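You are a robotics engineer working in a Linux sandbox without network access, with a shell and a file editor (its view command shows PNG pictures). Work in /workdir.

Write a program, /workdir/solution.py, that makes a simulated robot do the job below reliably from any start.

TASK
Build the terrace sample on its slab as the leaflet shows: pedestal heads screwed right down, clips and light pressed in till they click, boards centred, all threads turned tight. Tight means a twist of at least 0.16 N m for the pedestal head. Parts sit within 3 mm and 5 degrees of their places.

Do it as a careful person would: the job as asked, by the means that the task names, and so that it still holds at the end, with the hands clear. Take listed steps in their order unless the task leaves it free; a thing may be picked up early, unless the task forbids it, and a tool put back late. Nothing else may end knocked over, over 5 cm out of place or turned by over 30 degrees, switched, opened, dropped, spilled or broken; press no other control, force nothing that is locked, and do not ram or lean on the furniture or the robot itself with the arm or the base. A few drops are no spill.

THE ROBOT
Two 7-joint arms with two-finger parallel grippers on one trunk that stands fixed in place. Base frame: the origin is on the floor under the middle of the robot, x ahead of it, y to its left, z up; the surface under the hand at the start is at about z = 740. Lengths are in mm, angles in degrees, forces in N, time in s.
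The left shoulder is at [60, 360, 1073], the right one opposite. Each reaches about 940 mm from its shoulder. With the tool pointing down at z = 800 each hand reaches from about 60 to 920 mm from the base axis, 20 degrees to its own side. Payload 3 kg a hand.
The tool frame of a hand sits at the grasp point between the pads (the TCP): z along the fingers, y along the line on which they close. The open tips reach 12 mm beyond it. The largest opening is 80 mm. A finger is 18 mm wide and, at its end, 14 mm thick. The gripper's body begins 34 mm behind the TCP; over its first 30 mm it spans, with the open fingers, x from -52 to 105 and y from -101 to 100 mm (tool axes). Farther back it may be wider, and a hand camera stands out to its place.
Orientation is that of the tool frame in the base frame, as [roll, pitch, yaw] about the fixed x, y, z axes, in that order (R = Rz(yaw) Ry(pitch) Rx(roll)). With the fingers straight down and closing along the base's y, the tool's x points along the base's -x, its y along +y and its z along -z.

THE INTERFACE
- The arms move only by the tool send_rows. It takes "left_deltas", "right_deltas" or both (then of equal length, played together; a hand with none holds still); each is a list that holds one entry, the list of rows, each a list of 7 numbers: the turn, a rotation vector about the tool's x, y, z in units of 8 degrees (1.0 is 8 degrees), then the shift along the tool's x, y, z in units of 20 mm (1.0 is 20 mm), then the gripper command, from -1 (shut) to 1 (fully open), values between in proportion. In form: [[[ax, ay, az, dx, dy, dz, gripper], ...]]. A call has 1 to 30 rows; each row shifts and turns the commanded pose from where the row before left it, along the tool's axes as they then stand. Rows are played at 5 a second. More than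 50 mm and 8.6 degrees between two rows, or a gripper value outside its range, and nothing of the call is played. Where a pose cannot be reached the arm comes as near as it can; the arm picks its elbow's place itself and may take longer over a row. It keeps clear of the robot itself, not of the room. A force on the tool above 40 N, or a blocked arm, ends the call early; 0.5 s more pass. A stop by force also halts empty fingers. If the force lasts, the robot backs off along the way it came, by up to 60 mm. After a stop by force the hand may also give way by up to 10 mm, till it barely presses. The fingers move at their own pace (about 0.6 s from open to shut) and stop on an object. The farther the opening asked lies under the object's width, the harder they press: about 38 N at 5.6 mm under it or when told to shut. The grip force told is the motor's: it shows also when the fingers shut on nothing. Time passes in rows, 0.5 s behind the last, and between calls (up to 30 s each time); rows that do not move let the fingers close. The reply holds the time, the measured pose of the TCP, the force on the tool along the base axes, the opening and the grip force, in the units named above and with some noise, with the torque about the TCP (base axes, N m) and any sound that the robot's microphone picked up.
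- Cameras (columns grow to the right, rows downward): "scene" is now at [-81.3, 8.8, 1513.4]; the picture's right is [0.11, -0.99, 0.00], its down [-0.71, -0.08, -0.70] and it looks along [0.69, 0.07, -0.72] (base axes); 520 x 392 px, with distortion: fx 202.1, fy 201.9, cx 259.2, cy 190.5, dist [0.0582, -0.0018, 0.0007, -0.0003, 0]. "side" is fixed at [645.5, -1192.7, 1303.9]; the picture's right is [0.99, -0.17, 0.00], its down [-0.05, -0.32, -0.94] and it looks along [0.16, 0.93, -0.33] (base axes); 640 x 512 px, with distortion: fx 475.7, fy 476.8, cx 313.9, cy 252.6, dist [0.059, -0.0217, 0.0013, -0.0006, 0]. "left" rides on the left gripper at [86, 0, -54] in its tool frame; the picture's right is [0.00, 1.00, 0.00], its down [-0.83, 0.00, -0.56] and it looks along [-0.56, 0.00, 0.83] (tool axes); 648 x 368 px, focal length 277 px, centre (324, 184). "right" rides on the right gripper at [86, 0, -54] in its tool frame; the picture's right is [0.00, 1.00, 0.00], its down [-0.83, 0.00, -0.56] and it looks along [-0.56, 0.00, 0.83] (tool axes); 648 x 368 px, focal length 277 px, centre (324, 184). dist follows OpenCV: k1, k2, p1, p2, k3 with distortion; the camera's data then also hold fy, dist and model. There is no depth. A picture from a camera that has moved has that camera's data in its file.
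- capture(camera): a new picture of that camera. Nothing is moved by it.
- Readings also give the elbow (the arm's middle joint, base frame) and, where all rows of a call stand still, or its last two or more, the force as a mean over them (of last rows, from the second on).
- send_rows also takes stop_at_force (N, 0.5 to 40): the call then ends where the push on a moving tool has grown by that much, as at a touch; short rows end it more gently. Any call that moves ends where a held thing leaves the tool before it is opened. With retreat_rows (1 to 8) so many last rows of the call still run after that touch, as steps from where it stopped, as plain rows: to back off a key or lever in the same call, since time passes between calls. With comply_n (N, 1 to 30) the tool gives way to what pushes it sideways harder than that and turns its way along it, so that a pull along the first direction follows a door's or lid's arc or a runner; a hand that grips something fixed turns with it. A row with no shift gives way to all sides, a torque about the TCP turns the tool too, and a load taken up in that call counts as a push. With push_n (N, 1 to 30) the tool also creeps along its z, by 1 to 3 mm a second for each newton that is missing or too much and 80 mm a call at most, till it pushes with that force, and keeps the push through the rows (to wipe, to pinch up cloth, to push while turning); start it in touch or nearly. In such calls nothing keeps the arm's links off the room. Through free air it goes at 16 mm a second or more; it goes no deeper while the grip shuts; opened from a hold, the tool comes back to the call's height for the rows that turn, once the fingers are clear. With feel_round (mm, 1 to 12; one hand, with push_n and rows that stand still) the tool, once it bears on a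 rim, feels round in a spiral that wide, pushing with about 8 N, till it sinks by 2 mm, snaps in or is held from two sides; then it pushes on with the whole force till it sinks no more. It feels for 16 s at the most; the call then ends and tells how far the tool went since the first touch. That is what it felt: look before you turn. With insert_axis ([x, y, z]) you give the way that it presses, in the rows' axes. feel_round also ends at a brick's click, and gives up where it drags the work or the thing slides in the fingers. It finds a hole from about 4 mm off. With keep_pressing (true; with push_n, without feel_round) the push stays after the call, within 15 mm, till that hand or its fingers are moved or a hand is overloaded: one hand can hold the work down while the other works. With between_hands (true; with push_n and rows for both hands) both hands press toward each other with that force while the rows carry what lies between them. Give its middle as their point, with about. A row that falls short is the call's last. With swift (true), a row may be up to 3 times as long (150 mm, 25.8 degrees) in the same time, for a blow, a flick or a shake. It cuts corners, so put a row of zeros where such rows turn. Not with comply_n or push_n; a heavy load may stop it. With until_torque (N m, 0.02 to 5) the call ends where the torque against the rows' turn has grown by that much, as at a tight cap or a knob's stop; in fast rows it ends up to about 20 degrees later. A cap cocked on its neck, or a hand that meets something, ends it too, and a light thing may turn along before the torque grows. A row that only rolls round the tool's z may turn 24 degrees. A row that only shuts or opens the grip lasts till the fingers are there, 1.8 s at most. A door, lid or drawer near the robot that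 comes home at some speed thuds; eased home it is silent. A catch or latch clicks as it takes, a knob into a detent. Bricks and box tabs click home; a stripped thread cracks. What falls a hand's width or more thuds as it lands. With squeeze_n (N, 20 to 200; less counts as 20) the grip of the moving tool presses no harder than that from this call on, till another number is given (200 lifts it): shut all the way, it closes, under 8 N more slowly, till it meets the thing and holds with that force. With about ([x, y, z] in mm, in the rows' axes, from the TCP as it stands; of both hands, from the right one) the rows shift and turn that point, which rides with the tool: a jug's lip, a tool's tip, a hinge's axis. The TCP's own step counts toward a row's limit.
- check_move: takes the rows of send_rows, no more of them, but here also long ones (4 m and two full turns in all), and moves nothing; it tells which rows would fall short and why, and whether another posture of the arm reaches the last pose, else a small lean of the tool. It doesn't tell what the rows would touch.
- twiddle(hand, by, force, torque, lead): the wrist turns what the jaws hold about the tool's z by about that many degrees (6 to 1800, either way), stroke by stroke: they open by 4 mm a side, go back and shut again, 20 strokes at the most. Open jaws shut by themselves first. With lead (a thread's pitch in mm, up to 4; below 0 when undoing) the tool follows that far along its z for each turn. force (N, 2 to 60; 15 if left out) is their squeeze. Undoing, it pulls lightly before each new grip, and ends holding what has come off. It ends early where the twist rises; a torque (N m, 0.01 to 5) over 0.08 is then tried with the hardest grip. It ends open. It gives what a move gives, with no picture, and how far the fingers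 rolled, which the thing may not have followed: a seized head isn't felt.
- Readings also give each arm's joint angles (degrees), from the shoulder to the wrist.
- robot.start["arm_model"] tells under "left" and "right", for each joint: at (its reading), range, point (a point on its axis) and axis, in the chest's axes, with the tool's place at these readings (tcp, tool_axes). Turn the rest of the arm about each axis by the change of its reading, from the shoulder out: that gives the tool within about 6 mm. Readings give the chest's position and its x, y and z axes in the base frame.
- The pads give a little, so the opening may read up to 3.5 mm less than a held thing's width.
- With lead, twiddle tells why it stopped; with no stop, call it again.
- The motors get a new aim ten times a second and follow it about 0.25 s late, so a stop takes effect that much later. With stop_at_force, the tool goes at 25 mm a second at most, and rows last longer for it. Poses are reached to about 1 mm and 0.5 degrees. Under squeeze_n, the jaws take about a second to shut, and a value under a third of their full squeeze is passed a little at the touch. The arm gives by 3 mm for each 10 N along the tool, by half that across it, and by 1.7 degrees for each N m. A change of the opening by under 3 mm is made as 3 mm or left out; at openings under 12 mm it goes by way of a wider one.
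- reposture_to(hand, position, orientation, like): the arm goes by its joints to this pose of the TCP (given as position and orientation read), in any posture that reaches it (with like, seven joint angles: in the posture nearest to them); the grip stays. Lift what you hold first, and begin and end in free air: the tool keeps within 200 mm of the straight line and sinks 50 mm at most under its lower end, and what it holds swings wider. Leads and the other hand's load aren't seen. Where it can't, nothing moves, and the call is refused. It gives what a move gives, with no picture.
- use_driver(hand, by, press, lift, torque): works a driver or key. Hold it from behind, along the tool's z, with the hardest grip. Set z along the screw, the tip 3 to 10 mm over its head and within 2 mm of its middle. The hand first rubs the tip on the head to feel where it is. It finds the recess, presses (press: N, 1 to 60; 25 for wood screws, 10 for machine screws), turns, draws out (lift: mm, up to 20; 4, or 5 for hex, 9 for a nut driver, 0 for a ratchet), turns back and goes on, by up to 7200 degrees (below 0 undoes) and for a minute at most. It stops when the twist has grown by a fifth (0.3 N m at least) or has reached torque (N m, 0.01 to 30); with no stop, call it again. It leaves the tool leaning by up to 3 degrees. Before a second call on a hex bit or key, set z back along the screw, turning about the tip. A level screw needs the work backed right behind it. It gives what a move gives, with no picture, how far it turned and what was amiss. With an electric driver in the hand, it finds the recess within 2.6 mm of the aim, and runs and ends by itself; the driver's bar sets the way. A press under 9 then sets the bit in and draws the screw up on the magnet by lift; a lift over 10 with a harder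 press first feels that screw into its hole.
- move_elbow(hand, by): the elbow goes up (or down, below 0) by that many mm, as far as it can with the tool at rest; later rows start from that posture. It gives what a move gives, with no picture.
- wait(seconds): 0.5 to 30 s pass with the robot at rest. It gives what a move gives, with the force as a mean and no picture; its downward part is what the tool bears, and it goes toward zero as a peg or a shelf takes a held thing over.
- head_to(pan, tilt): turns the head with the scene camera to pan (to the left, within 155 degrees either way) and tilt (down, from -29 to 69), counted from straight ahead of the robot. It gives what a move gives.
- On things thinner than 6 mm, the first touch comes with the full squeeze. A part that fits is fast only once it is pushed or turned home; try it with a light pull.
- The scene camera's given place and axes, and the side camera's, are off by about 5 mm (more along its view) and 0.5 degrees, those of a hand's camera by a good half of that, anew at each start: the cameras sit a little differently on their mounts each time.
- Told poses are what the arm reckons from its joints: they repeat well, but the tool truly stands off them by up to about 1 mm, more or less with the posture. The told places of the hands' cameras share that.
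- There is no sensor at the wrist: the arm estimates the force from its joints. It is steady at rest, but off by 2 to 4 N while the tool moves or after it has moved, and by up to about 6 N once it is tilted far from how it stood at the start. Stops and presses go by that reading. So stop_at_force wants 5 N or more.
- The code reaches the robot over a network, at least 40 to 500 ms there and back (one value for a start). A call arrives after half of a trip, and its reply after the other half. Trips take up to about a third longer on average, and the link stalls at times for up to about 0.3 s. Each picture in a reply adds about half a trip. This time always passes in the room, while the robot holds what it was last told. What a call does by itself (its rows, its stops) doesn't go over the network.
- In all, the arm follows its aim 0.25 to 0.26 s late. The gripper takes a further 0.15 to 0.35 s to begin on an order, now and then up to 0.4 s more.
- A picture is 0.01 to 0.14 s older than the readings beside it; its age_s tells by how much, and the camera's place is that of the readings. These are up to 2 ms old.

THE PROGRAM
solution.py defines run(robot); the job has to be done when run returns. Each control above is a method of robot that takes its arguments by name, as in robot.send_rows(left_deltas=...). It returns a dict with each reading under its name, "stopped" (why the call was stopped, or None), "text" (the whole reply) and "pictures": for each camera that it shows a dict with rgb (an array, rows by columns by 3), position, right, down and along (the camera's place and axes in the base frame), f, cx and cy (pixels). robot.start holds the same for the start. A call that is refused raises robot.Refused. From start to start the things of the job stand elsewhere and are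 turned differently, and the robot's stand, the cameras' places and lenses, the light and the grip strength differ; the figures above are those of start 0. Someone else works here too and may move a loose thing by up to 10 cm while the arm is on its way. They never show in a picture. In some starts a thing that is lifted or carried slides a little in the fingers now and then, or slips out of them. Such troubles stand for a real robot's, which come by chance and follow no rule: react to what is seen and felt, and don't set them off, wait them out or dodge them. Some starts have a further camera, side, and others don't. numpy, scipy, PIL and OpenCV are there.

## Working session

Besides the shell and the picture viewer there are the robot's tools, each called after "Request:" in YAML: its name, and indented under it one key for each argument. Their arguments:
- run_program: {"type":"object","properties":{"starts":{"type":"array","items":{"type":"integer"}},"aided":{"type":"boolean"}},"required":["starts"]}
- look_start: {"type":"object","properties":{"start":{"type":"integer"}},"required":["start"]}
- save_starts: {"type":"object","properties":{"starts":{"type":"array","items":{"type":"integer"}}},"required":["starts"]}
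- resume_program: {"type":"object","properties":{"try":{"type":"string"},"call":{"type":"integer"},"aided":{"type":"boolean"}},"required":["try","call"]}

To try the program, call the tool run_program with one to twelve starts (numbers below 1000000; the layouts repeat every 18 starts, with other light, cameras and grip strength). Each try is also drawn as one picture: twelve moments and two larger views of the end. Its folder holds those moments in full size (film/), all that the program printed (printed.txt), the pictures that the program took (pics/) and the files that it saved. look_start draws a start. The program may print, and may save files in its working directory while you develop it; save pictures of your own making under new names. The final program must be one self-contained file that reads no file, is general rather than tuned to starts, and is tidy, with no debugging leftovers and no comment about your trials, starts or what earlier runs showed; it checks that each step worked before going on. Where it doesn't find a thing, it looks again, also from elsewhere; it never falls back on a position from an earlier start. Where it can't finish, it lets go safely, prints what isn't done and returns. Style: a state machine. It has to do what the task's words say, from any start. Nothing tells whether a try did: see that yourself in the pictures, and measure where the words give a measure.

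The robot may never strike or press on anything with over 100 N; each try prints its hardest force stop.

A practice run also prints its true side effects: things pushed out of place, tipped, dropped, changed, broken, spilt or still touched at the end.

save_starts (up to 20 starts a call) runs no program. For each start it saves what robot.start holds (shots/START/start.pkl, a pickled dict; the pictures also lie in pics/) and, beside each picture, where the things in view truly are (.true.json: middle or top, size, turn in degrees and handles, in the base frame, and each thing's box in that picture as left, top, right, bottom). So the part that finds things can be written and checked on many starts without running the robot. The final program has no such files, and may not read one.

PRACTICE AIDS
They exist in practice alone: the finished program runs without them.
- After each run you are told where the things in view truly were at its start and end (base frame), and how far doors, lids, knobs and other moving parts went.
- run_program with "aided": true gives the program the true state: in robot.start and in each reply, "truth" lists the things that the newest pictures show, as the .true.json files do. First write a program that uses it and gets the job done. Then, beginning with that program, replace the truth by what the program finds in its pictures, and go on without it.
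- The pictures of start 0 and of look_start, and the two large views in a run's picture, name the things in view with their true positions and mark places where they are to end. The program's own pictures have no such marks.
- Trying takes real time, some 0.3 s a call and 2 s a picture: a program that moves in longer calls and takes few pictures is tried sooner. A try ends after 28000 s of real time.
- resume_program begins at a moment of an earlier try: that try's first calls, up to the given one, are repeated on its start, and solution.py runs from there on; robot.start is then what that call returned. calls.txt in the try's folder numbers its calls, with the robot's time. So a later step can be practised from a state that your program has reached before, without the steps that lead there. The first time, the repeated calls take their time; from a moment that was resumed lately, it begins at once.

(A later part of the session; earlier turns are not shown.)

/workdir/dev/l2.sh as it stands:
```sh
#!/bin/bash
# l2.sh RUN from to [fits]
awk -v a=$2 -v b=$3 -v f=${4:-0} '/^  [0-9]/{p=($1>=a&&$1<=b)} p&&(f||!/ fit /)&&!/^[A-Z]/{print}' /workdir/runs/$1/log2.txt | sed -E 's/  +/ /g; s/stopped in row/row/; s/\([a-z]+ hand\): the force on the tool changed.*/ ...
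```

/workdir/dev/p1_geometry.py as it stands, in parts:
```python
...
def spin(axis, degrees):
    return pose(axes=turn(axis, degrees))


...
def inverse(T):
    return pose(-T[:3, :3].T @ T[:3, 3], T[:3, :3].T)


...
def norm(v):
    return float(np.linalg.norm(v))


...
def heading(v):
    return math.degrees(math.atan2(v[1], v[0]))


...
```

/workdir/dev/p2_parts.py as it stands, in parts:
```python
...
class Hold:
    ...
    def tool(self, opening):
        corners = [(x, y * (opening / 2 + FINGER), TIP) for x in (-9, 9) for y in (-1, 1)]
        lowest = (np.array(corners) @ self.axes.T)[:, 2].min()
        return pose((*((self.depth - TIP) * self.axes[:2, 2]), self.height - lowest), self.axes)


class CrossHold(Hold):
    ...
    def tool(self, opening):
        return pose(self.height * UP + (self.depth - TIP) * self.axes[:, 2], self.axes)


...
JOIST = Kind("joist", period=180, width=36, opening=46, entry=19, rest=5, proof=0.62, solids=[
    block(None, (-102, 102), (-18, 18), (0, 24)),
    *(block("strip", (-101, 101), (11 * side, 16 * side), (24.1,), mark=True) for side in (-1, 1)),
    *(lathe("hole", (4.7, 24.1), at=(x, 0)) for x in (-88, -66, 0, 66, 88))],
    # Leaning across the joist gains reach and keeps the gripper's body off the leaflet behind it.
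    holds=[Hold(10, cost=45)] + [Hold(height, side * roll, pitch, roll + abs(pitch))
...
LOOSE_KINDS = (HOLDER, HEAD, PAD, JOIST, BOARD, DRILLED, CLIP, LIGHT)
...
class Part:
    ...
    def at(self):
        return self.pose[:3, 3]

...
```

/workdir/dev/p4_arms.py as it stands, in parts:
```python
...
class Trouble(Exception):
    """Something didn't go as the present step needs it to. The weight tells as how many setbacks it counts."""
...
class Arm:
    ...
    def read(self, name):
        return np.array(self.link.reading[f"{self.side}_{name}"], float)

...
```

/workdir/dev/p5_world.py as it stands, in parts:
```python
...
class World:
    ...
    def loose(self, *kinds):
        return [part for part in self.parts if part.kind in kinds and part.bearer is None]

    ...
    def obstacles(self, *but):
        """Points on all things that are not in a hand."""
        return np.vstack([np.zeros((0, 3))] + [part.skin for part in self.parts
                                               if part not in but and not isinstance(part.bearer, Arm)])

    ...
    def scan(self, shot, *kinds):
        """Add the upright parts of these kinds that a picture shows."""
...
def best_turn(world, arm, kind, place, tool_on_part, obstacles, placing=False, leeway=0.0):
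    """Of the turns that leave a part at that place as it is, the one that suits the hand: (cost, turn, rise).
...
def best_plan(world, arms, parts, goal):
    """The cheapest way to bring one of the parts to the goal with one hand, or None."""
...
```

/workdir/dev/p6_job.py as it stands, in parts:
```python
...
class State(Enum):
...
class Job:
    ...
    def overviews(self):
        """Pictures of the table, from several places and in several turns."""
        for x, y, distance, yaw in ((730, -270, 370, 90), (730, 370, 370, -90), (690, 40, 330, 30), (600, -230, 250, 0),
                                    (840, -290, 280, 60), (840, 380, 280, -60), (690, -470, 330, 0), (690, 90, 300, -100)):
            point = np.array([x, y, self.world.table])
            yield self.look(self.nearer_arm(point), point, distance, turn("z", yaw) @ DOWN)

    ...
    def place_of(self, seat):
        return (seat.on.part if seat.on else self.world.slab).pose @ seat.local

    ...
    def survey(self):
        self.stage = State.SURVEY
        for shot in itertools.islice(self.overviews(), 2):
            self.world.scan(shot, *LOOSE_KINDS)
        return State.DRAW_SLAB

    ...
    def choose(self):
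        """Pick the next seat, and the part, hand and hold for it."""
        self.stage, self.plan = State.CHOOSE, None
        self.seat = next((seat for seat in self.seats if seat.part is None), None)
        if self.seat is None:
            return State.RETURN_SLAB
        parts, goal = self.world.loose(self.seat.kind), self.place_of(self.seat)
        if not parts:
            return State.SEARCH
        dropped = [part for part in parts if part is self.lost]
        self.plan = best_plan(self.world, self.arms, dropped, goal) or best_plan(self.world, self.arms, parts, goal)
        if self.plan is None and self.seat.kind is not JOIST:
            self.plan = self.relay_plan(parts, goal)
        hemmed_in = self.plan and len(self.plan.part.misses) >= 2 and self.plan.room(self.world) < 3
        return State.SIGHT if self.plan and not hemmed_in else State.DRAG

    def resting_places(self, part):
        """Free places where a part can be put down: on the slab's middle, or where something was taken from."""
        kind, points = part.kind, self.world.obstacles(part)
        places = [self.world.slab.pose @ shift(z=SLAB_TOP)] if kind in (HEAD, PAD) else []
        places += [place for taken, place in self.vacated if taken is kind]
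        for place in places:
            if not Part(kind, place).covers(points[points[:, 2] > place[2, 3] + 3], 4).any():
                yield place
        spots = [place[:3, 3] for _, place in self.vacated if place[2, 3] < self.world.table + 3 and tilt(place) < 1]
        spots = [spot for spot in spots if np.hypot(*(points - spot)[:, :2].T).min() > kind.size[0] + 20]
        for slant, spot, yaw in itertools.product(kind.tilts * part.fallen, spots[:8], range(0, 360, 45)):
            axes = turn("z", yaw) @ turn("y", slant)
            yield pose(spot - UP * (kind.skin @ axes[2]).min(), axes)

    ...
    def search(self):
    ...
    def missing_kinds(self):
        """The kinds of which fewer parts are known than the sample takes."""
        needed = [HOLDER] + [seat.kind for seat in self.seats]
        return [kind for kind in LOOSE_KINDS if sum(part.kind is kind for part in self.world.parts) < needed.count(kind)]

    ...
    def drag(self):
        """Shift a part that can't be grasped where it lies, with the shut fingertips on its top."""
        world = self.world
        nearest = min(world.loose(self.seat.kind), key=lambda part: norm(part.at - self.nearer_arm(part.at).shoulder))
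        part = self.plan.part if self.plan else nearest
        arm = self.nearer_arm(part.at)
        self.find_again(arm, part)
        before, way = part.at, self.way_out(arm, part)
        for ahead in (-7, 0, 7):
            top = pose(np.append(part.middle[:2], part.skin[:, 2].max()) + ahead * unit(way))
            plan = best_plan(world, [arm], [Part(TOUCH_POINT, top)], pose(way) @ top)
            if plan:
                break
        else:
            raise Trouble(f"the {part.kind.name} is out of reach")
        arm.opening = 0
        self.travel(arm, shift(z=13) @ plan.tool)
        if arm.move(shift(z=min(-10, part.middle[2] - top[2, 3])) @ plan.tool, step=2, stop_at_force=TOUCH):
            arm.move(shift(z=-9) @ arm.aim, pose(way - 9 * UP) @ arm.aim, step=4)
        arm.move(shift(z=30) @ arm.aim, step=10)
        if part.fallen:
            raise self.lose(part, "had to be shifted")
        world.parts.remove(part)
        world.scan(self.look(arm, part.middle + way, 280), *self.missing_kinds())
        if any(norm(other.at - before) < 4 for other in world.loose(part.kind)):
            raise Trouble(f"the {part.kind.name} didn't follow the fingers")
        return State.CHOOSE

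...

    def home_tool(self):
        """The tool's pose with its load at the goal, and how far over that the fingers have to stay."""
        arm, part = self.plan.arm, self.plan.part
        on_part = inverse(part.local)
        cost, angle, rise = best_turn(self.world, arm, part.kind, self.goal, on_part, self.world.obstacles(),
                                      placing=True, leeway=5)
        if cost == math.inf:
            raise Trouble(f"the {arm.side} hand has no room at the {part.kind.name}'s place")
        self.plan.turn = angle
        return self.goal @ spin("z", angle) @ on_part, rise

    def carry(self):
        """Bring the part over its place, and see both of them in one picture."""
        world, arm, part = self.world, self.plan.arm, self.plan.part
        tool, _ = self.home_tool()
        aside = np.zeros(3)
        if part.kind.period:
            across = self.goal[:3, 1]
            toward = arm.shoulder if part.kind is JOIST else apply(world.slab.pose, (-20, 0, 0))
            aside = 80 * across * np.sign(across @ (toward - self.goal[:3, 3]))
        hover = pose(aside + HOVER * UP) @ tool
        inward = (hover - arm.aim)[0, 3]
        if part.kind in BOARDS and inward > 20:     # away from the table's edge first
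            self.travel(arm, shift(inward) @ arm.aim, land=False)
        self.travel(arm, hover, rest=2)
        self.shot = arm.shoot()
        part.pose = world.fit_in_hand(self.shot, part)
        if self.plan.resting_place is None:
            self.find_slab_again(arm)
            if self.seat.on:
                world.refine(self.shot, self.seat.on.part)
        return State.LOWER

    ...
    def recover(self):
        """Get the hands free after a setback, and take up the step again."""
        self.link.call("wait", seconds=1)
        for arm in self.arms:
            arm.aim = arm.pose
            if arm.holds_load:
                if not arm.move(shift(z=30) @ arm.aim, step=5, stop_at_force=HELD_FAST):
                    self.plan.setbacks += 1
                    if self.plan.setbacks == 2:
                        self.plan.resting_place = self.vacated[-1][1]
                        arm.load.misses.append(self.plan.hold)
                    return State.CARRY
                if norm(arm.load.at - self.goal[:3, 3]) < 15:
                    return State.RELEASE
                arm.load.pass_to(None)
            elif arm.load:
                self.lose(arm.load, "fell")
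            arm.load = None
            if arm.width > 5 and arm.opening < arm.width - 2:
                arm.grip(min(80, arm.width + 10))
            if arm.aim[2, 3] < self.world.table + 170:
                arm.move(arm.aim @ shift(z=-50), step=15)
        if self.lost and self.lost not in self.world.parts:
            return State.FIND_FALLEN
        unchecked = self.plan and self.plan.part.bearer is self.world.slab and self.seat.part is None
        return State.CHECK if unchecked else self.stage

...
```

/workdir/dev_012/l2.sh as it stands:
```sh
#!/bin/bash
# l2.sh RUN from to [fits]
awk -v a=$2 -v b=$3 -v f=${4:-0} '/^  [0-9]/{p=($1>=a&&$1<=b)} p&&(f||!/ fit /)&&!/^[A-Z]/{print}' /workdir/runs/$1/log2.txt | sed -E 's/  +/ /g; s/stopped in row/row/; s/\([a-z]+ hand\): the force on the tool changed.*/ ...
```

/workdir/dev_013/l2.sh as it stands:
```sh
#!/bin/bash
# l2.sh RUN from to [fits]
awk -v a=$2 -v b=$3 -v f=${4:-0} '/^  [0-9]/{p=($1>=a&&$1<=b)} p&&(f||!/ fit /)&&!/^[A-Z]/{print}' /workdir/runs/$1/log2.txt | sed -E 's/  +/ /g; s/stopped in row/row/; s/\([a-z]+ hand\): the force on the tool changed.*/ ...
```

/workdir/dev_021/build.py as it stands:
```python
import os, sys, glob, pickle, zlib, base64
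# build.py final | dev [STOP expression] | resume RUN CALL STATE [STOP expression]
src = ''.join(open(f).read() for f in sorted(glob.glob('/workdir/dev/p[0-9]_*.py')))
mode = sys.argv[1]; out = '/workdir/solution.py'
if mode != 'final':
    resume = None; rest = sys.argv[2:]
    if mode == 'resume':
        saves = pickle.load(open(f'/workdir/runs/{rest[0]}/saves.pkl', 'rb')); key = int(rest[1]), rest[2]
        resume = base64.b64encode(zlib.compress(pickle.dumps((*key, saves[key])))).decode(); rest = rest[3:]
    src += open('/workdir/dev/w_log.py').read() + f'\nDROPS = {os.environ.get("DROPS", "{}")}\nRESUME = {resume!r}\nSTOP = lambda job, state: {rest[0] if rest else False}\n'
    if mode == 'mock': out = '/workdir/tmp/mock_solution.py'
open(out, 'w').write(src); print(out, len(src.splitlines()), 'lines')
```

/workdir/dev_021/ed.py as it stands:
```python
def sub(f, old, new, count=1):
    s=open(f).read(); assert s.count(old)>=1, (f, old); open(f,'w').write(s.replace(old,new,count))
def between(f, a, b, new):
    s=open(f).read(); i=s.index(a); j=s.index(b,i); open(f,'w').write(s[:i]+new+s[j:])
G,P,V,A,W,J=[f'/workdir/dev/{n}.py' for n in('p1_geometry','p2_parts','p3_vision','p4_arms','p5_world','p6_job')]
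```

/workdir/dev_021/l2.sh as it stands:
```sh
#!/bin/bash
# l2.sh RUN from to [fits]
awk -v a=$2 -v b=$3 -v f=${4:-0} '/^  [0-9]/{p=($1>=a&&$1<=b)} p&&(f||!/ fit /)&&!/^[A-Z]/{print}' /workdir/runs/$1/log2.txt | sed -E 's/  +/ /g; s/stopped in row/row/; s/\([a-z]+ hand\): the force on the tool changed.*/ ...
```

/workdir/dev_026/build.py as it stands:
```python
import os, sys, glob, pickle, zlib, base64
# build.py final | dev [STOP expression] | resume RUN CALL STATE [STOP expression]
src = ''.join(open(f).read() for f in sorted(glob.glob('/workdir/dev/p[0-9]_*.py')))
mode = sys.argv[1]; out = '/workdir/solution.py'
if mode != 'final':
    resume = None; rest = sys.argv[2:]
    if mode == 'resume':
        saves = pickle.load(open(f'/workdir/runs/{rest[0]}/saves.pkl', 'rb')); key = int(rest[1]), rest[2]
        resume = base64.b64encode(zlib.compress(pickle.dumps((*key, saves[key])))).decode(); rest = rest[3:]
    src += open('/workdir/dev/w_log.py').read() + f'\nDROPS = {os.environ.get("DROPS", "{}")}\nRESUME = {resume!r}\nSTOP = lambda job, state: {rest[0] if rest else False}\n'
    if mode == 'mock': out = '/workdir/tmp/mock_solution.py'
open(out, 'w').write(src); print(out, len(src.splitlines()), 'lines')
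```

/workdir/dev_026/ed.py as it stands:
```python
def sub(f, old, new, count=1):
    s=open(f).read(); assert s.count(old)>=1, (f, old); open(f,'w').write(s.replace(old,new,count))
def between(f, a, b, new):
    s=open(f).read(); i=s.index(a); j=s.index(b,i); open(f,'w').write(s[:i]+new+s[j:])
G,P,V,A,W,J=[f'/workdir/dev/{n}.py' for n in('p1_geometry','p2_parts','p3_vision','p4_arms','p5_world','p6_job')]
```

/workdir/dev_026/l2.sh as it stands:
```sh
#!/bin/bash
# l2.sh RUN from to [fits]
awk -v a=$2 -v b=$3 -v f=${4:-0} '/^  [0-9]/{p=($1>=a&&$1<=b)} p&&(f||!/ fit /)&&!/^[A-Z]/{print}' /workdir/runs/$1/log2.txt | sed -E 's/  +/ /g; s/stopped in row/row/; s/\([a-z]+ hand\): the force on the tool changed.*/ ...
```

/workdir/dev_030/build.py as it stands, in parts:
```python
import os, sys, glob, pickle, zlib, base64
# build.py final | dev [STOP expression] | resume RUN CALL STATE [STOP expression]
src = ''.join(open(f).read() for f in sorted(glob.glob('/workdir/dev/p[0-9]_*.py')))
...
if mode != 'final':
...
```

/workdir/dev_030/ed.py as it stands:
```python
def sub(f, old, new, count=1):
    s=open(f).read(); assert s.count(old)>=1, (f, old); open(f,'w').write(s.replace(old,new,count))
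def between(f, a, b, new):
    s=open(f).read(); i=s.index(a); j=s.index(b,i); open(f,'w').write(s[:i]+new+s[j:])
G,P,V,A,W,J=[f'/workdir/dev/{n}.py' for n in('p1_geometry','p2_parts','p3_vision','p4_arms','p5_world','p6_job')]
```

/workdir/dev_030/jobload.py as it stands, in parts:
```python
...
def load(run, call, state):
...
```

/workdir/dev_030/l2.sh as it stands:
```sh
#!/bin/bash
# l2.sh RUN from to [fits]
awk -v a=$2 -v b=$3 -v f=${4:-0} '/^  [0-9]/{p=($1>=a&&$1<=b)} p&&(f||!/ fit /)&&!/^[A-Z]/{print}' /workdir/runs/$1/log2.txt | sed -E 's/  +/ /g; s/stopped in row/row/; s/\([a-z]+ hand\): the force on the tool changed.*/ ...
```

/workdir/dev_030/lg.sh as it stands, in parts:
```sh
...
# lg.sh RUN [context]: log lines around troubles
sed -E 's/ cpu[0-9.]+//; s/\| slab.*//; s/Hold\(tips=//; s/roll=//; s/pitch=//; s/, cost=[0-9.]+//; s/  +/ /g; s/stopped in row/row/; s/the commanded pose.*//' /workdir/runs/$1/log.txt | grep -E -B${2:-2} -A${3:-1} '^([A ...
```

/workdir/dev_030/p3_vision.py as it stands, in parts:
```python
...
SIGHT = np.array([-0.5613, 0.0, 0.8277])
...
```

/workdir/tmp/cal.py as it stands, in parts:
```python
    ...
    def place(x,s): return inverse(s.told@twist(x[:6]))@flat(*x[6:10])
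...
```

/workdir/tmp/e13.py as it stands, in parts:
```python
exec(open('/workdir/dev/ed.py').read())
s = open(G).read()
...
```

```bash
cd /workdir && tail -16 runs/037_start207/log.txt | sed -E 's/ cpu[0-9.]+//' | cut -c1-230; grep -n "fit joist" runs/037_start207/log2.txt | tail -16 | cut -c1-130; dev/l2.sh 037_start207 280 296 | sed -E 's/ J\[[^]]*\]//' | cut -c1-120
```

```text
[281] t544 CHOOSE>SIGHT seat8 right joist [ 876.5 -262.   739.6] Hold(height=2.2, roll=14, pitch=0, cost=14, depth=5.0) turn 0 cost 22 
[281] t549 SIGHT>GRASP joist [ 877.1 -260.9  739.5] err [ 1.1 -0.9 -0.4] dyaw 0.2 tilt 0.0/0
[283] t558 GRASP>CARRY w36.1
[288] t562 CARRY>LOWER joist [699.7  63.4 880.9] err [ 1.4 -0.8 -0.3] dyaw 0.2 tilt 10.4/10 inhand [-1.2 -1.5 25. ] [ 3.3  0.1 -0. ] | slab [699.3  62.1 739.3] err [ 1.3 -0.9 -0.2] dyaw 0.5 tilt 0.0/0
LOWER: the right hand has no room at the joist's place
[290] t562 LOWER>RECOVER off [-11.5 -77.8  69.9] F[-0.5 -1.4 -1.8]
[290] t566 RECOVER>CARRY
CARRY: the right hand has no room at the joist's place
[292] t566 CARRY>RECOVER
[292] t569 RECOVER>CARRY
CARRY: the right hand has no room at the joist's place
[294] t569 CARRY>RECOVER
[294] t573 RECOVER>CARRY
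CARRY: the right hand has no room at the joist's place
[296] t573 CARRY>RECOVER
[296] t576 RECOVER>CARRY
253:      fit joist at [ 877.8 -269.2  739.6] moved [0.8 0.3 0. ] [ 0.   0.  -0.1] 267/367=0.73 L0.41
254:      fit joist at [ 874.  -248.6  739.6] moved [-0.4  0.3  0. ] [ 0.   0.  -0.1] 252/340=0.74 L0.22
255:      fit joist at [ 879.  -276.1  739.6] moved [-2.6  0.3  0. ] [ 0.   0.  -0.1] 260/369=0.70 L0.14
675:      fit joist at [ 876.6 -261.3  739.6] moved [ 0.6 -0.1 -0. ] [0.  0.  0.1] 265/274=0.97 L0.90
676:      fit joist at [ 875.3 -254.4  739.6] moved [-1.3 -0.1 -0. ] [0.  0.  0.2] 213/262=0.81 L0.37
677:      fit joist at [ 877.8 -268.2  739.6] moved [ 2.7 -0.1 -0. ] [0.  0.  0.1] 218/293=0.74 L0.41
678:      fit joist at [ 874.1 -247.5  739.6] moved [-2.5 -0.2  0. ] [0.  0.  0.2] 199/241=0.83 L0.12
679:      fit joist at [ 879.  -275.1  739.6] moved [-0.3 -0.1  0. ] [0.  0.  0.2] 208/299=0.70 L0.17
705:      fit joist at [ 876.5 -262.   739.6] moved [-1.   0.7 -0. ] [ 0.   0.  -0.1] 279/281=0.99 L1.00
706:      fit joist at [ 875.3 -255.1  739.6] moved [ 6.   0.7 -0. ] [ 0.   0.  -0.1] 279/281=0.99 L1.00
707:      fit joist at [ 877.8 -268.8  739.6] moved [ 0.4  0.7 -0. ] [ 0.   0.  -0.1] 224/273=0.82 L0.45
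708:      fit joist at [ 874.  -248.2  739.6] moved [4.2 0.8 0. ] [ 0.   0.  -0.1] 226/290=0.78 L0.35
709:      fit joist at [ 879.  -275.7  739.6] moved [-2.9  0.7  0. ] [ 0.   0.  -0.1] 201/269=0.75 L0.09
718:      fit joist at [698.8  62.8 880.9] moved [-0.6  1.6  0.7] [13.1  1.7 -0.2] 318/465=0.68 L0.67
719:      fit joist at [699.   64.4 880.9] moved [ 0.8 -0.9  0.1] [ 5.   0.2 -0. ] 452/464=0.97 L0.84
720:      fit joist at [699.3  66.  881.2] moved [ 0.8 -2.3  0.2] [-0.   0.2 -0. ] 446/464=0.96 L0.76
 280 CHECK t544.4 r n7 [599.0, -4.1, 881.3] [179.7, -0.1, -146.4] F[-1.1, -2.2, -0.2] Tz0.15 w54.2 
 282 SIGHT t549.1 r n18 [826.8, -209.6, 907.7] [166.1, -0.3, 100.4] F[1.0, -2.3, -0.9] Tz0.06 w46.3 
 284 GRASP t551.8 r n6 [868.6, -262.4, 787.9] [166.1, -0.2, 100.5] F[-1.3, -1.6, -0.6] Tz0.1 w46.3 
 285 GRASP t552.6 r n1 [868.4, -262.3, 787.8] [166.1, -0.2, 100.5] F[-1.2, -1.5, -0.2] Tz0.12 w46.3 
 286 GRASP t554.4 r n6 [875.1, -260.6, 761.7] [166.0, -0.2, 100.5] F[-0.3, -2.4, -0.6] Tz0.14 w46.3 
 287 GRASP t556.2 r n1 [875.9, -260.8, 764.9] [166.2, -0.2, 100.1] F[-2.3, -2.8, 4.1] Tz0.09 w37.0 
 288 GRASP t557.6 r n4 [875.6, -260.8, 781.6] [166.1, -0.2, 100.1] F[-0.4, -1.0, -3.2] Tz0.06 w36.1 
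 289 CARRY t561.7 r n17 [697.9, 59.1, 905.6] [166.3, -0.2, 171.1] F[-0.5, -1.4, -1.8] Tz-0.05 w36.1 
 292 RECOVER t565.7 r n6 [697.7, 59.0, 936.4] [166.3, -0.2, 171.6] F[0.6, -1.0, -2.5] Tz0.1 w36.1 
 294 RECOVER t569.2 r n6 [698.5, 58.8, 966.5] [166.3, -0.2, 171.6] F[-0.6, -1.8, -3.1] Tz0.04 w36.1 
 296 RECOVER t572.6 r n6 [698.1, 58.8, 996.7] [166.2, -0.2, 171.5] F[-0.5, -1.4, -1.7] Tz-0.09 w36.1 
```

```bash
cd /workdir && grep -h "CARRY>LOWER.* joist" runs/02[26]_*/log.txt | sed -E 's/.*inhand \[[^]]*\] \[ *([-0-9.]+).*/\1/' | tr '\n' ' '; echo; grep -h "seat[89] " runs/02[26]_*/log.txt | sed -E 's/.*(seat[89] [a-z]+) joist \[ *[0-9.]+ +(-?)[0-9.]+.*/\1 \2/' | sort | uniq -c
python3 - <<'E'
exec(open('/workdir/dev/ed.py').read())
sub(J,'''        parts, goal = self.world.loose(self.seat.kind), self.place_of(self.seat)
''','''        parts, goal = self.candidates(), self.place_of(self.seat)
''')
sub(J,'''    def resting_places(self, part):''','''    def candidates(self):
        """The parts that may fill the seat. A joist goes to the seat on its own side, which an upright hand reaches."""
        parts = sorted(self.world.loose(self.seat.kind), key=lambda part: norm(part.at - self.place_of(self.seat)[:3, 3]))
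        return parts[:1] if self.seat.kind is JOIST else parts

    def resting_places(self, part):''')
sub(J,'nearest = min(world.loose(self.seat.kind), key','nearest = min(self.candidates(), key')
sub(J,'''        for slant, spot, yaw in itertools.product(kind.tilts * part.fallen, spots[:8], range(0, 360, 45)):''',
'''        slants = (0,) if kind.period else kind.tilts * part.fallen
        for slant, spot, yaw in itertools.product(slants, spots[:8], range(0, 360, 45)):''')
between(J,'    def home_tool(self):','    def carry(self):','''    def best_placing(self, place):
        """How the load, as it now sits in the fingers, is best brought to a place: (cost, turn, rise)."""
        arm, part = self.plan.arm, self.plan.part
        return best_turn(self.world, arm, part.kind, place, inverse(part.local), self.world.obstacles(),
                         placing=True, leeway=5)

    def home_tool(self):
        """The tool's pose with its load at the goal, and how far over that the fingers have to stay."""
        arm, part = self.plan.arm, self.plan.part
        cost, angle, rise = self.best_placing(self.goal)
        if cost == math.inf:
            raise Trouble(f"the {arm.side} hand has no room at the {part.kind.name}'s place")
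        self.plan.turn = angle
        return self.goal @ spin("z", angle) @ inverse(part.local), rise

    def way_back(self):
        """Where the load can be set down again: where it came from, or else at another free place."""
        origin = self.vacated[-1][1]
        places = itertools.chain([origin], self.resting_places(self.plan.part))
        return next((place for place in places if self.best_placing(place)[0] < math.inf), origin)

''')
s=open(J).read(); print(s.count('self.plan.resting_place = self.vacated[-1][1]')); open(J,'w').write(s.replace('self.plan.resting_place = self.vacated[-1][1]','self.plan.resting_place = self.way_back()'))
E
cat > tmp/wb.py <<'E'
exec(open('/workdir/dev/jobload.py').read())
job=load('037_start207',290,'LOWER')
class L: reading={'right_position':[697.9,59.1,905.6],'right_orientation':[166.3,-0.2,171.1]}
for a in job.arms: a.link=L
p=job.way_back(); print(p[:3,3],heading(p[:,0]),job.best_placing(p), 'right seat', job.best_placing(job.place_of(job.seats[9])))
import glob,re
for f in sorted(glob.glob('/workdir/runs/02[26]*/log.txt'))+['/workdir/runs/037_start207/log.txt']:
    run=f.split('/')[-2]
    c=int(re.search(r'^\[(\d+)\] t\d+ CHECK>CHOOSE.*pad.*\n\[(\d+)\] t\d+ CHOOSE>(?!SIGHT cpu\S+ seat[4-7])',open(f).read(),re.M).group(2))
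    job=load(run,c,'CHOOSE'); out=[]
    for k in (8,9):
        job.seat=job.seats[k]; parts=job.candidates(); goal=job.place_of(job.seat)
        pl=best_plan(job.world,job.arms,parts,goal)
        arm=job.arms[k-8]; up=best_turn(job.world,arm,JOIST,goal,JOIST.holds[0].tool(46),job.world.obstacles(*job.world.loose(JOIST)),placing=True)[0]
        out.append(f"{parts[0].at[:2]} {pl.arm.side+' '+str(round(pl.cost)) if pl else 'none'} upright {up:.0f}")
    print(run[-3:],*out,sep=' | ')
E
python3 tmp/wb.py
```

```text
7.4 -12.5 -13.6 7.2 -8.3 5.8 9.5 -15.3 5.2 -13.9 -11.4 -17.2 7.8 -15.7 -4.9 6.5 6.1 -10.2 5.3 5.7 -4.1 -8.5 4.9 -5.4 7.5 -5.3 6. 4.4 -7.7 3.7 4.4 -6. 5.6 -5.3 5.9 -4.6 
     10 seat8 left 
     10 seat8 right -
      8 seat9 left 
     15 seat9 right -
2
[ 768.6 -292.2  739.9] 0.0 (1.0207585146296503, np.int64(0), 0) right seat (2.2918134825595446, np.int64(0), 0)
108 | [851.6 347.6] left 35 upright 1 | [ 893.4 -252.9] right 27 upright 2
109 | [852.6 325.3] left 41 upright 1 | [ 893.9 -266.9] right 26 upright 2
110 | [854.2 421.3] left 28 upright 2 | [ 854.6 -225.2] right 18 upright 2
111 | [868.5 398.8] left 18 upright 1 | [ 893.1 -237.9] right 27 upright 2
112 | [856.8 350.7] left 26 upright 2 | [ 931.7 -217.6] none upright 2
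113 | [940.4 367.8] none upright 2 | [ 854.  -242.4] right 18 upright 2
114 | [850.  412.2] left 24 upright 1 | [ 890.8 -260.4] right 26 upright 2
115 | [ 863.1 -239.2] right 21 upright 1 | [ 863.1 -239.2] right 19 upright 2
116 | [859.8 387.7] left 18 upright 1 | [ 890.4 -251.9] right 28 upright 2
117 | [841.3 392.5] left 37 upright 1 | [ 875.9 -260.4] right 19 upright 2
118 | [902.5 397.2] left 38 upright 2 | [ 862.7 -245.1] right 18 upright 2
119 | [851.9 415.6] left 21 upright 1 | [ 854.9 -252.8] right 19 upright 2
120 | [833.6 332.6] left 41 upright 2 | [ 896.9 -222. ] right 30 upright 2
121 | [876.3 372. ] left 43 upright 2 | [ 876.5 -267.4] right 19 upright 2
122 | [836.9 336.4] left 40 upright 1 | [ 887.8 -250.8] right 24 upright 2
123 | [865.2 399.3] left 18 upright 2 | [ 883.2 -267.4] right 22 upright 2
124 | [864.3 411.4] left 18 upright 2 | [ 849.5 -255.8] right 18 upright 2
125 | [861.2 377. ] left 18 upright 1 | [ 858.7 -210.1] right 18 upright 2
207 | [842.6 394. ] left 37 upright 1 | [ 876.5 -262. ] right 19 upright 2
```

```bash
cd /workdir && python3 - <<'E'
exec(open('/workdir/dev/ed.py').read())
between(J,'    def survey(self):','    def studs_in_reach','''    def survey(self):
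        """Look over both sides of the table, and further till both joists are known, as each has its own seat."""
        self.stage = State.SURVEY
        for number, shot in enumerate(self.overviews(), 1):
            self.world.scan(shot, *(LOOSE_KINDS if number <= 2 else [JOIST]))
            if number >= 2 and JOIST not in self.missing_kinds():
                break
        return State.DRAW_SLAB

''')
E
python3 dev/build.py dev
```

```text
/workdir/solution.py 1968 lines
```

Request:
run_program:
  starts: [202,205,207,208,209,115]
  aided: true

```text
start 202: the program ran to its end; ended at 1130 s after 590 calls; force stops 0; side effects: none; picture: runs/038_start202/film.png
truly, at the start (base frame, mm): pedestal slab middle [740.0, 82.0, 766.0], turned -87.0 degrees; joist pad middle [721.0, -293.0, 744.0], turned -93.0 degrees; joist pad middle [590.0, -385.0, 744.0], turned -94.0 degrees; joist pad middle [780.0, -290.0, 744.0], turned -90.0 degrees; joist pad middle [668.0, -392.0, 744.0], turned -84.0 degrees; aluminium joist middle [857.0, 349.0, 752.0], turned -8.0 degrees; aluminium joist middle [932.0, -217.0, 752.0], turned 16.0 degrees; reeded teak board middle [583.0, 406.0, 750.0], turned -92.0 degrees; drilled teak board middle [770.0, 370.0, 750.0], turned -90.0 degrees; reeded teak board middle [686.0, 389.0, 750.0], turned -89.0 degrees; pedestal head middle [702.0, -142.0, 766.0], turned -85.0 degrees; pedestal head middle [704.0, -220.0, 766.0], turned -98.0 degrees; pedestal head middle [787.0, -137.0, 766.0], turned -86.0 degrees; pedestal head middle [789.0, -223.0, 766.0], turned -94.0 degrees; board clip middle [571.0, -155.0, 754.0], turned -87.0 degrees; board clip middle [574.0, -203.0, 754.0], turned -87.0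 degrees
truly, at the end (base frame, mm): pedestal slab middle [722.0, 84.0, 766.0], turned -88.0 degrees; joist pad middle [631.0, 160.0, 807.0], turned -61.0 degrees; joist pad middle [638.0, 0.0, 807.0], turned -76.0 degrees; joist pad middle [806.0, 168.0, 807.0], turned -57.0 degrees; joist pad middle [813.0, 8.0, 807.0], turned -51.0 degrees; aluminium joist middle [718.0, 164.0, 823.0], turned 93.0 degrees; aluminium joist middle [725.0, 5.0, 823.0], turned -88.0 degrees; reeded teak board middle [655.0, 82.0, 846.0], turned -88.0 degrees; drilled teak board middle [721.0, 86.0, 846.0], turned -88.0 degrees; reeded teak board middle [787.0, 87.0, 846.0], turned -88.0 degrees; pedestal head middle [807.0, 168.0, 804.0], turned -57.0 degrees; pedestal head middle [631.0, 161.0, 804.0], turned -44.0 degrees; pedestal head middle [638.0, 1.0, 804.0], turned -56.0 degrees; pedestal head middle [814.0, 8.0, 804.0], turned -61.0 degrees; marker light middle [721.0, 86.0, 858.0], turned -54.0 degrees; clip holder middle [600.0, -233.0, 746.0], turned -86.0 degrees
148 log lines; last: [589] t1129 PARK>DONE cpu0.0

start 205: the program ran to its end; ended at 1569 s after 701 calls; force stops 0; side effects: none; picture: runs/038_start205/film.png
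truly, at the start (base frame, mm): pedestal slab middle [739.0, 75.0, 766.0], turned -96.0 degrees; joist pad middle [696.0, -297.0, 744.0], turned -94.0 degrees; joist pad middle [715.0, -360.0, 744.0], turned -83.0 degrees; joist pad middle [778.0, -292.0, 744.0], turned -88.0 degrees; joist pad middle [840.0, -386.0, 744.0], turned -87.0 degrees; aluminium joist middle [861.0, 417.0, 752.0], turned -13.0 degrees; aluminium joist middle [864.0, -240.0, 752.0], turned 0.0 degrees; reeded teak board middle [572.0, 380.0, 750.0], turned -88.0 degrees; drilled teak board middle [756.0, 368.0, 750.0], turned -89.0 degrees; reeded teak board middle [671.0, 393.0, 750.0], turned -89.0 degrees; pedestal head middle [701.0, -142.0, 766.0], turned -97.0 degrees; pedestal head middle [714.0, -225.0, 766.0], turned -85.0 degrees; pedestal head middle [780.0, -121.0, 766.0], turned -83.0 degrees; pedestal head middle [795.0, -220.0, 766.0], turned -95.0 degrees; board clip middle [589.0, -151.0, 754.0], turned -93.0 degrees; board clip middle [586.0, -199.0, 754.0], turned -93.0 degrees
truly, at the end (base frame, mm): pedestal slab middle [722.0, 70.0, 766.0], turned -97.0 degrees; joist pad middle [799.0, -19.0, 807.0], turned -115.0 degrees; joist pad middle [644.0, 160.0, 807.0], turned -30.0 degrees; joist pad middle [818.0, 139.0, 807.0], turned -50.0 degrees; joist pad middle [624.0, 2.0, 807.0], turned -64.0 degrees; aluminium joist middle [711.0, -8.0, 823.0], turned 83.0 degrees; aluminium joist middle [731.0, 149.0, 823.0], turned 83.0 degrees; reeded teak board middle [786.0, 62.0, 846.0], turned -97.0 degrees; drilled teak board middle [721.0, 72.0, 846.0], turned -97.0 degrees; reeded teak board middle [656.0, 79.0, 846.0], turned -97.0 degrees; pedestal head middle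 [819.0, 139.0, 804.0], turned -73.0 degrees; pedestal head middle [644.0, 160.0, 804.0], turned -32.0 degrees; pedestal head middle [625.0, 2.0, 804.0], turned -64.0 degrees; pedestal head middle [799.0, -20.0, 804.0], turned -68.0 degrees; marker light middle [721.0, 72.0, 858.0], turned -77.0 degrees; clip holder middle [608.0, -233.0, 746.0], turned -94.0 degrees
169 log lines; last: [700] t1569 PARK>DONE cpu0.0
CARRY: the board left the fingers
LOWER: the light doesn't go into its place
LOWER: the light left the fingers

start 207: the program ran to its end; ended at 1029 s after 594 calls; force stops 0; side effects: none; picture: runs/038_start207/film.png
truly, at the start (base frame, mm): pedestal slab middle [716.0, 63.0, 766.0], turned -98.0 degrees; joist pad middle [698.0, -282.0, 744.0], turned -91.0 degrees; joist pad middle [643.0, -376.0, 744.0], turned -78.0 degrees; joist pad middle [768.0, -291.0, 744.0], turned -100.0 degrees; joist pad middle [725.0, -383.0, 744.0], turned -104.0 degrees; aluminium joist middle [842.0, 392.0, 752.0], turned 2.0 degrees; aluminium joist middle [876.0, -260.0, 752.0], turned 10.0 degrees; reeded teak board middle [568.0, 373.0, 750.0], turned -92.0 degrees; drilled teak board middle [765.0, 364.0, 750.0], turned -90.0 degrees; reeded teak board middle [660.0, 359.0, 750.0], turned -95.0 degrees; pedestal head middle [715.0, -143.0, 766.0], turned -90.0 degrees; pedestal head middle [693.0, -217.0, 766.0], turned -95.0 degrees; pedestal head middle [794.0, -132.0, 766.0], turned -87.0 degrees; pedestal head middle [769.0, -219.0, 766.0], turned -85.0 degrees; board clip middle [566.0, -148.0, 754.0], turned -86.0 degrees; board clip middle [569.0, -196.0, 754.0], turned -86.0 degrees
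truly, at the end (base frame, mm): pedestal slab middle [699.0, 63.0, 766.0], turned -99.0 degrees; joist pad middle [624.0, 154.0, 807.0], turned -55.0 degrees; joist pad middle [599.0, -4.0, 807.0], turned -42.0 degrees; joist pad middle [798.0, 128.0, 807.0], turned -65.0 degrees; joist pad middle [773.0, -30.0, 807.0], turned -67.0 degrees; aluminium joist middle [711.0, 141.0, 823.0], turned 81.0 degrees; aluminium joist middle [687.0, -16.0, 823.0], turned -98.0 degrees; reeded teak board middle [764.0, 52.0, 845.0], turned -99.0 degrees; drilled teak board middle [699.0, 62.0, 846.0], turned -99.0 degrees; reeded teak board middle [634.0, 72.0, 846.0], turned -99.0 degrees; pedestal head middle [798.0, 129.0, 804.0], turned -88.0 degrees; pedestal head middle [624.0, 155.0, 804.0], turned -45.0 degrees; pedestal head middle [600.0, -3.0, 804.0], turned -66.0 degrees; pedestal head middle [774.0, -30.0, 804.0], turned -73.0 degrees; board clip middle [711.0, 141.0, 837.0], turned -65.0 degrees; board clip middle [622.0, -7.0, 837.0], turned -80.0 degrees
146 log lines; last: [593] t1029 PARK>DONE cpu0.0

start 208: the program ran to its end; ended at 899 s after 557 calls; force stops 0; side effects: none; picture: runs/038_start208/film.png
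truly, at the start (base frame, mm): pedestal slab middle [741.0, 61.0, 766.0], turned -90.0 degrees; joist pad middle [714.0, -294.0, 744.0], turned -119.0 degrees; joist pad middle [672.0, -397.0, 744.0], turned -99.0 degrees; joist pad middle [792.0, -296.0, 744.0], turned -94.0 degrees; joist pad middle [757.0, -364.0, 744.0], turned -92.0 degrees; aluminium joist middle [903.0, 398.0, 752.0], turned -22.0 degrees; aluminium joist middle [863.0, -245.0, 752.0], turned -3.0 degrees; reeded teak board middle [584.0, 403.0, 750.0], turned -88.0 degrees; drilled teak board middle [764.0, 342.0, 750.0], turned -88.0 degrees; reeded teak board middle [671.0, 341.0, 750.0], turned -93.0 degrees; pedestal head middle [700.0, -125.0, 766.0], turned -84.0 degrees; pedestal head middle [702.0, -206.0, 766.0], turned -101.0 degrees; pedestal head middle [795.0, -144.0, 766.0], turned -89.0 degrees; pedestal head middle [776.0, -221.0, 766.0], turned -88.0 degrees; board clip middle [588.0, -127.0, 754.0], turned -93.0 degrees; board clip middle [586.0, -175.0, 754.0], turned -93.0 degrees
truly, at the end (base frame, mm): pedestal slab middle [723.0, 60.0, 766.0], turned -91.0 degrees; joist pad middle [636.0, 141.0, 807.0], turned -89.0 degrees; joist pad middle [809.0, -21.0, 807.0], turned -69.0 degrees; joist pad middle [812.0, 138.0, 807.0], turned -49.0 degrees; joist pad middle [633.0, -18.0, 807.0], turned -48.0 degrees; aluminium joist middle [724.0, 139.0, 823.0], turned -91.0 degrees; aluminium joist middle [721.0, -19.0, 823.0], turned -91.0 degrees; reeded teak board middle [656.0, 61.0, 846.0], turned -91.0 degrees; drilled teak board middle [722.0, 60.0, 846.0], turned -91.0 degrees; reeded teak board middle [788.0, 58.0, 846.0], turned -91.0 degrees; pedestal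 head middle [813.0, 139.0, 804.0], turned -89.0 degrees; pedestal head middle [637.0, 142.0, 804.0], turned -61.0 degrees; pedestal head middle [634.0, -18.0, 804.0], turned -63.0 degrees; pedestal head middle [810.0, -21.0, 804.0], turned -58.0 degrees; board clip middle [790.0, 138.0, 837.0], turned -59.0 degrees; board clip middle [724.0, 139.0, 837.0], turned -75.0 degrees
144 log lines; last: [556] t899 PARK>DONE cpu0.0

start 209: the program ran to its end; ended at 1007 s after 604 calls; force stops 1, the hardest at 40 N; side effects: none; picture: runs/038_start209/film.png
truly, at the start (base frame, mm): pedestal slab middle [744.0, 54.0, 766.0], turned -93.0 degrees; joist pad middle [696.0, -276.0, 744.0], turned -91.0 degrees; joist pad middle [643.0, -363.0, 744.0], turned -100.0 degrees; joist pad middle [715.0, -336.0, 744.0], turned -93.0 degrees; joist pad middle [782.0, -392.0, 744.0], turned -102.0 degrees; aluminium joist middle [852.0, 416.0, 752.0], turned -9.0 degrees; aluminium joist middle [855.0, -253.0, 752.0], turned 4.0 degrees; reeded teak board middle [570.0, 384.0, 750.0], turned -90.0 degrees; drilled teak board middle [763.0, 349.0, 750.0], turned -90.0 degrees; reeded teak board middle [661.0, 358.0, 750.0], turned -96.0 degrees; pedestal head middle [690.0, -134.0, 766.0], turned -99.0 degrees; pedestal head middle [709.0, -211.0, 766.0], turned -87.0 degrees; pedestal head middle [780.0, -143.0, 766.0], turned -84.0 degrees; pedestal head middle [785.0, -213.0, 766.0], turned -90.0 degrees; board clip middle [574.0, -135.0, 754.0], turned -96.0 degrees; board clip middle [569.0, -182.0, 754.0], turned -96.0 degrees
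truly, at the end (base frame, mm): pedestal slab middle [728.0, 50.0, 766.0], turned -93.0 degrees; joist pad middle [820.0, 124.0, 807.0], turned -76.0 degrees; joist pad middle [635.0, -24.0, 807.0], turned -44.0 degrees; joist pad middle [645.0, 135.0, 807.0], turned -51.0 degrees; joist pad middle [811.0, -35.0, 807.0], turned -75.0 degrees; aluminium joist middle [732.0, 129.0, 823.0], turned 87.0 degrees; aluminium joist middle [723.0, -29.0, 823.0], turned -93.0 degrees; reeded teak board middle [793.0, 46.0, 846.0], turned -93.0 degrees; drilled teak board middle [727.0, 50.0, 846.0], turned -93.0 degrees; reeded teak board middle [662.0, 54.0, 846.0], turned -94.0 degrees; pedestal head middle [821.0, 124.0, 804.0], turned -68.0 degrees; pedestal head middle [811.0, -35.0, 804.0], turned -59.0 degrees; pedestal head middle [645.0, 135.0, 804.0], turned -55.0 degrees; pedestal head middle [636.0, -25.0, 804.0], turned -58.0 degrees; board clip middle [798.0, 125.0, 837.0], turned -51.0 degrees; board clip middle [732.0, 129.0, 837.0], turned -70.0 degrees
161 log lines; last: [603] t1007 PARK>DONE cpu0.0
RELEASE: the right arm was stopped: stopped in row 1 (right hand): the force on the tool passed its limit at 40 N (the r
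GRASP: the board has been moved
SIGHT: the board doesn't lie as it did

start 115: the program ran to its end; ended at 1020 s after 587 calls; force stops 1, the hardest at 40 N; side effects: none; picture: runs/038_start115/film.png
truly, at the start (base frame, mm): pedestal slab middle [739.0, 76.0, 766.0], turned -96.0 degrees; joist pad middle [696.0, -296.0, 744.0], turned -94.0 degrees; joist pad middle [715.0, -360.0, 744.0], turned -83.0 degrees; joist pad middle [778.0, -292.0, 744.0], turned -88.0 degrees; joist pad middle [841.0, -385.0, 744.0], turned -87.0 degrees; aluminium joist middle [861.0, 418.0, 752.0], turned -13.0 degrees; aluminium joist middle [864.0, -239.0, 752.0], turned 0.0 degrees; reeded teak board middle [571.0, 381.0, 750.0], turned -88.0 degrees; drilled teak board middle [756.0, 368.0, 750.0], turned -89.0 degrees; reeded teak board middle [671.0, 393.0, 750.0], turned -89.0 degrees; pedestal head middle [701.0, -142.0, 766.0], turned -97.0 degrees; pedestal head middle [714.0, -224.0, 766.0], turned -85.0 degrees; pedestal head middle [780.0, -120.0, 766.0], turned -83.0 degrees; pedestal head middle [795.0, -220.0, 766.0], turned -95.0 degrees; board clip middle [589.0, -151.0, 754.0], turned -93.0 degrees; board clip middle [586.0, -199.0, 754.0], turned -93.0 degrees
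truly, at the end (base frame, mm): pedestal slab middle [722.0, 71.0, 766.0], turned -98.0 degrees; joist pad middle [798.0, -20.0, 807.0], turned -27.0 degrees; joist pad middle [645.0, 162.0, 807.0], turned -31.0 degrees; joist pad middle [819.0, 138.0, 807.0], turned -50.0 degrees; joist pad middle [623.0, 4.0, 807.0], turned -66.0 degrees; aluminium joist middle [731.0, 150.0, 823.0], turned 82.0 degrees; aluminium joist middle [710.0, -8.0, 823.0], turned -98.0 degrees; reeded teak board middle [786.0, 62.0, 846.0], turned -98.0 degrees; drilled teak board middle [720.0, 70.0, 846.0], turned -98.0 degrees; reeded teak board middle [655.0, 80.0, 846.0], turned -98.0 degrees; pedestal head middle [820.0, 138.0, 804.0], turned -72.0 degrees; pedestal head middle [623.0, 4.0, 804.0], turned -51.0 degrees; pedestal head middle [645.0, 162.0, 804.0], turned -46.0 degrees; pedestal head middle [798.0, -20.0, 804.0], turned -12.0 degrees; board clip middle [731.0, 150.0, 837.0], turned -69.0 degrees; board clip middle [710.0, -8.0, 837.0], turned -83.0 degrees
154 log lines; last: [586] t1020 PARK>DONE cpu0.0
GRASP: the left arm was stopped: stopped in row 4 (left hand): the force on the tool passed its limit at 40 N (the readi
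LOWER: the board doesn't go into its place
```

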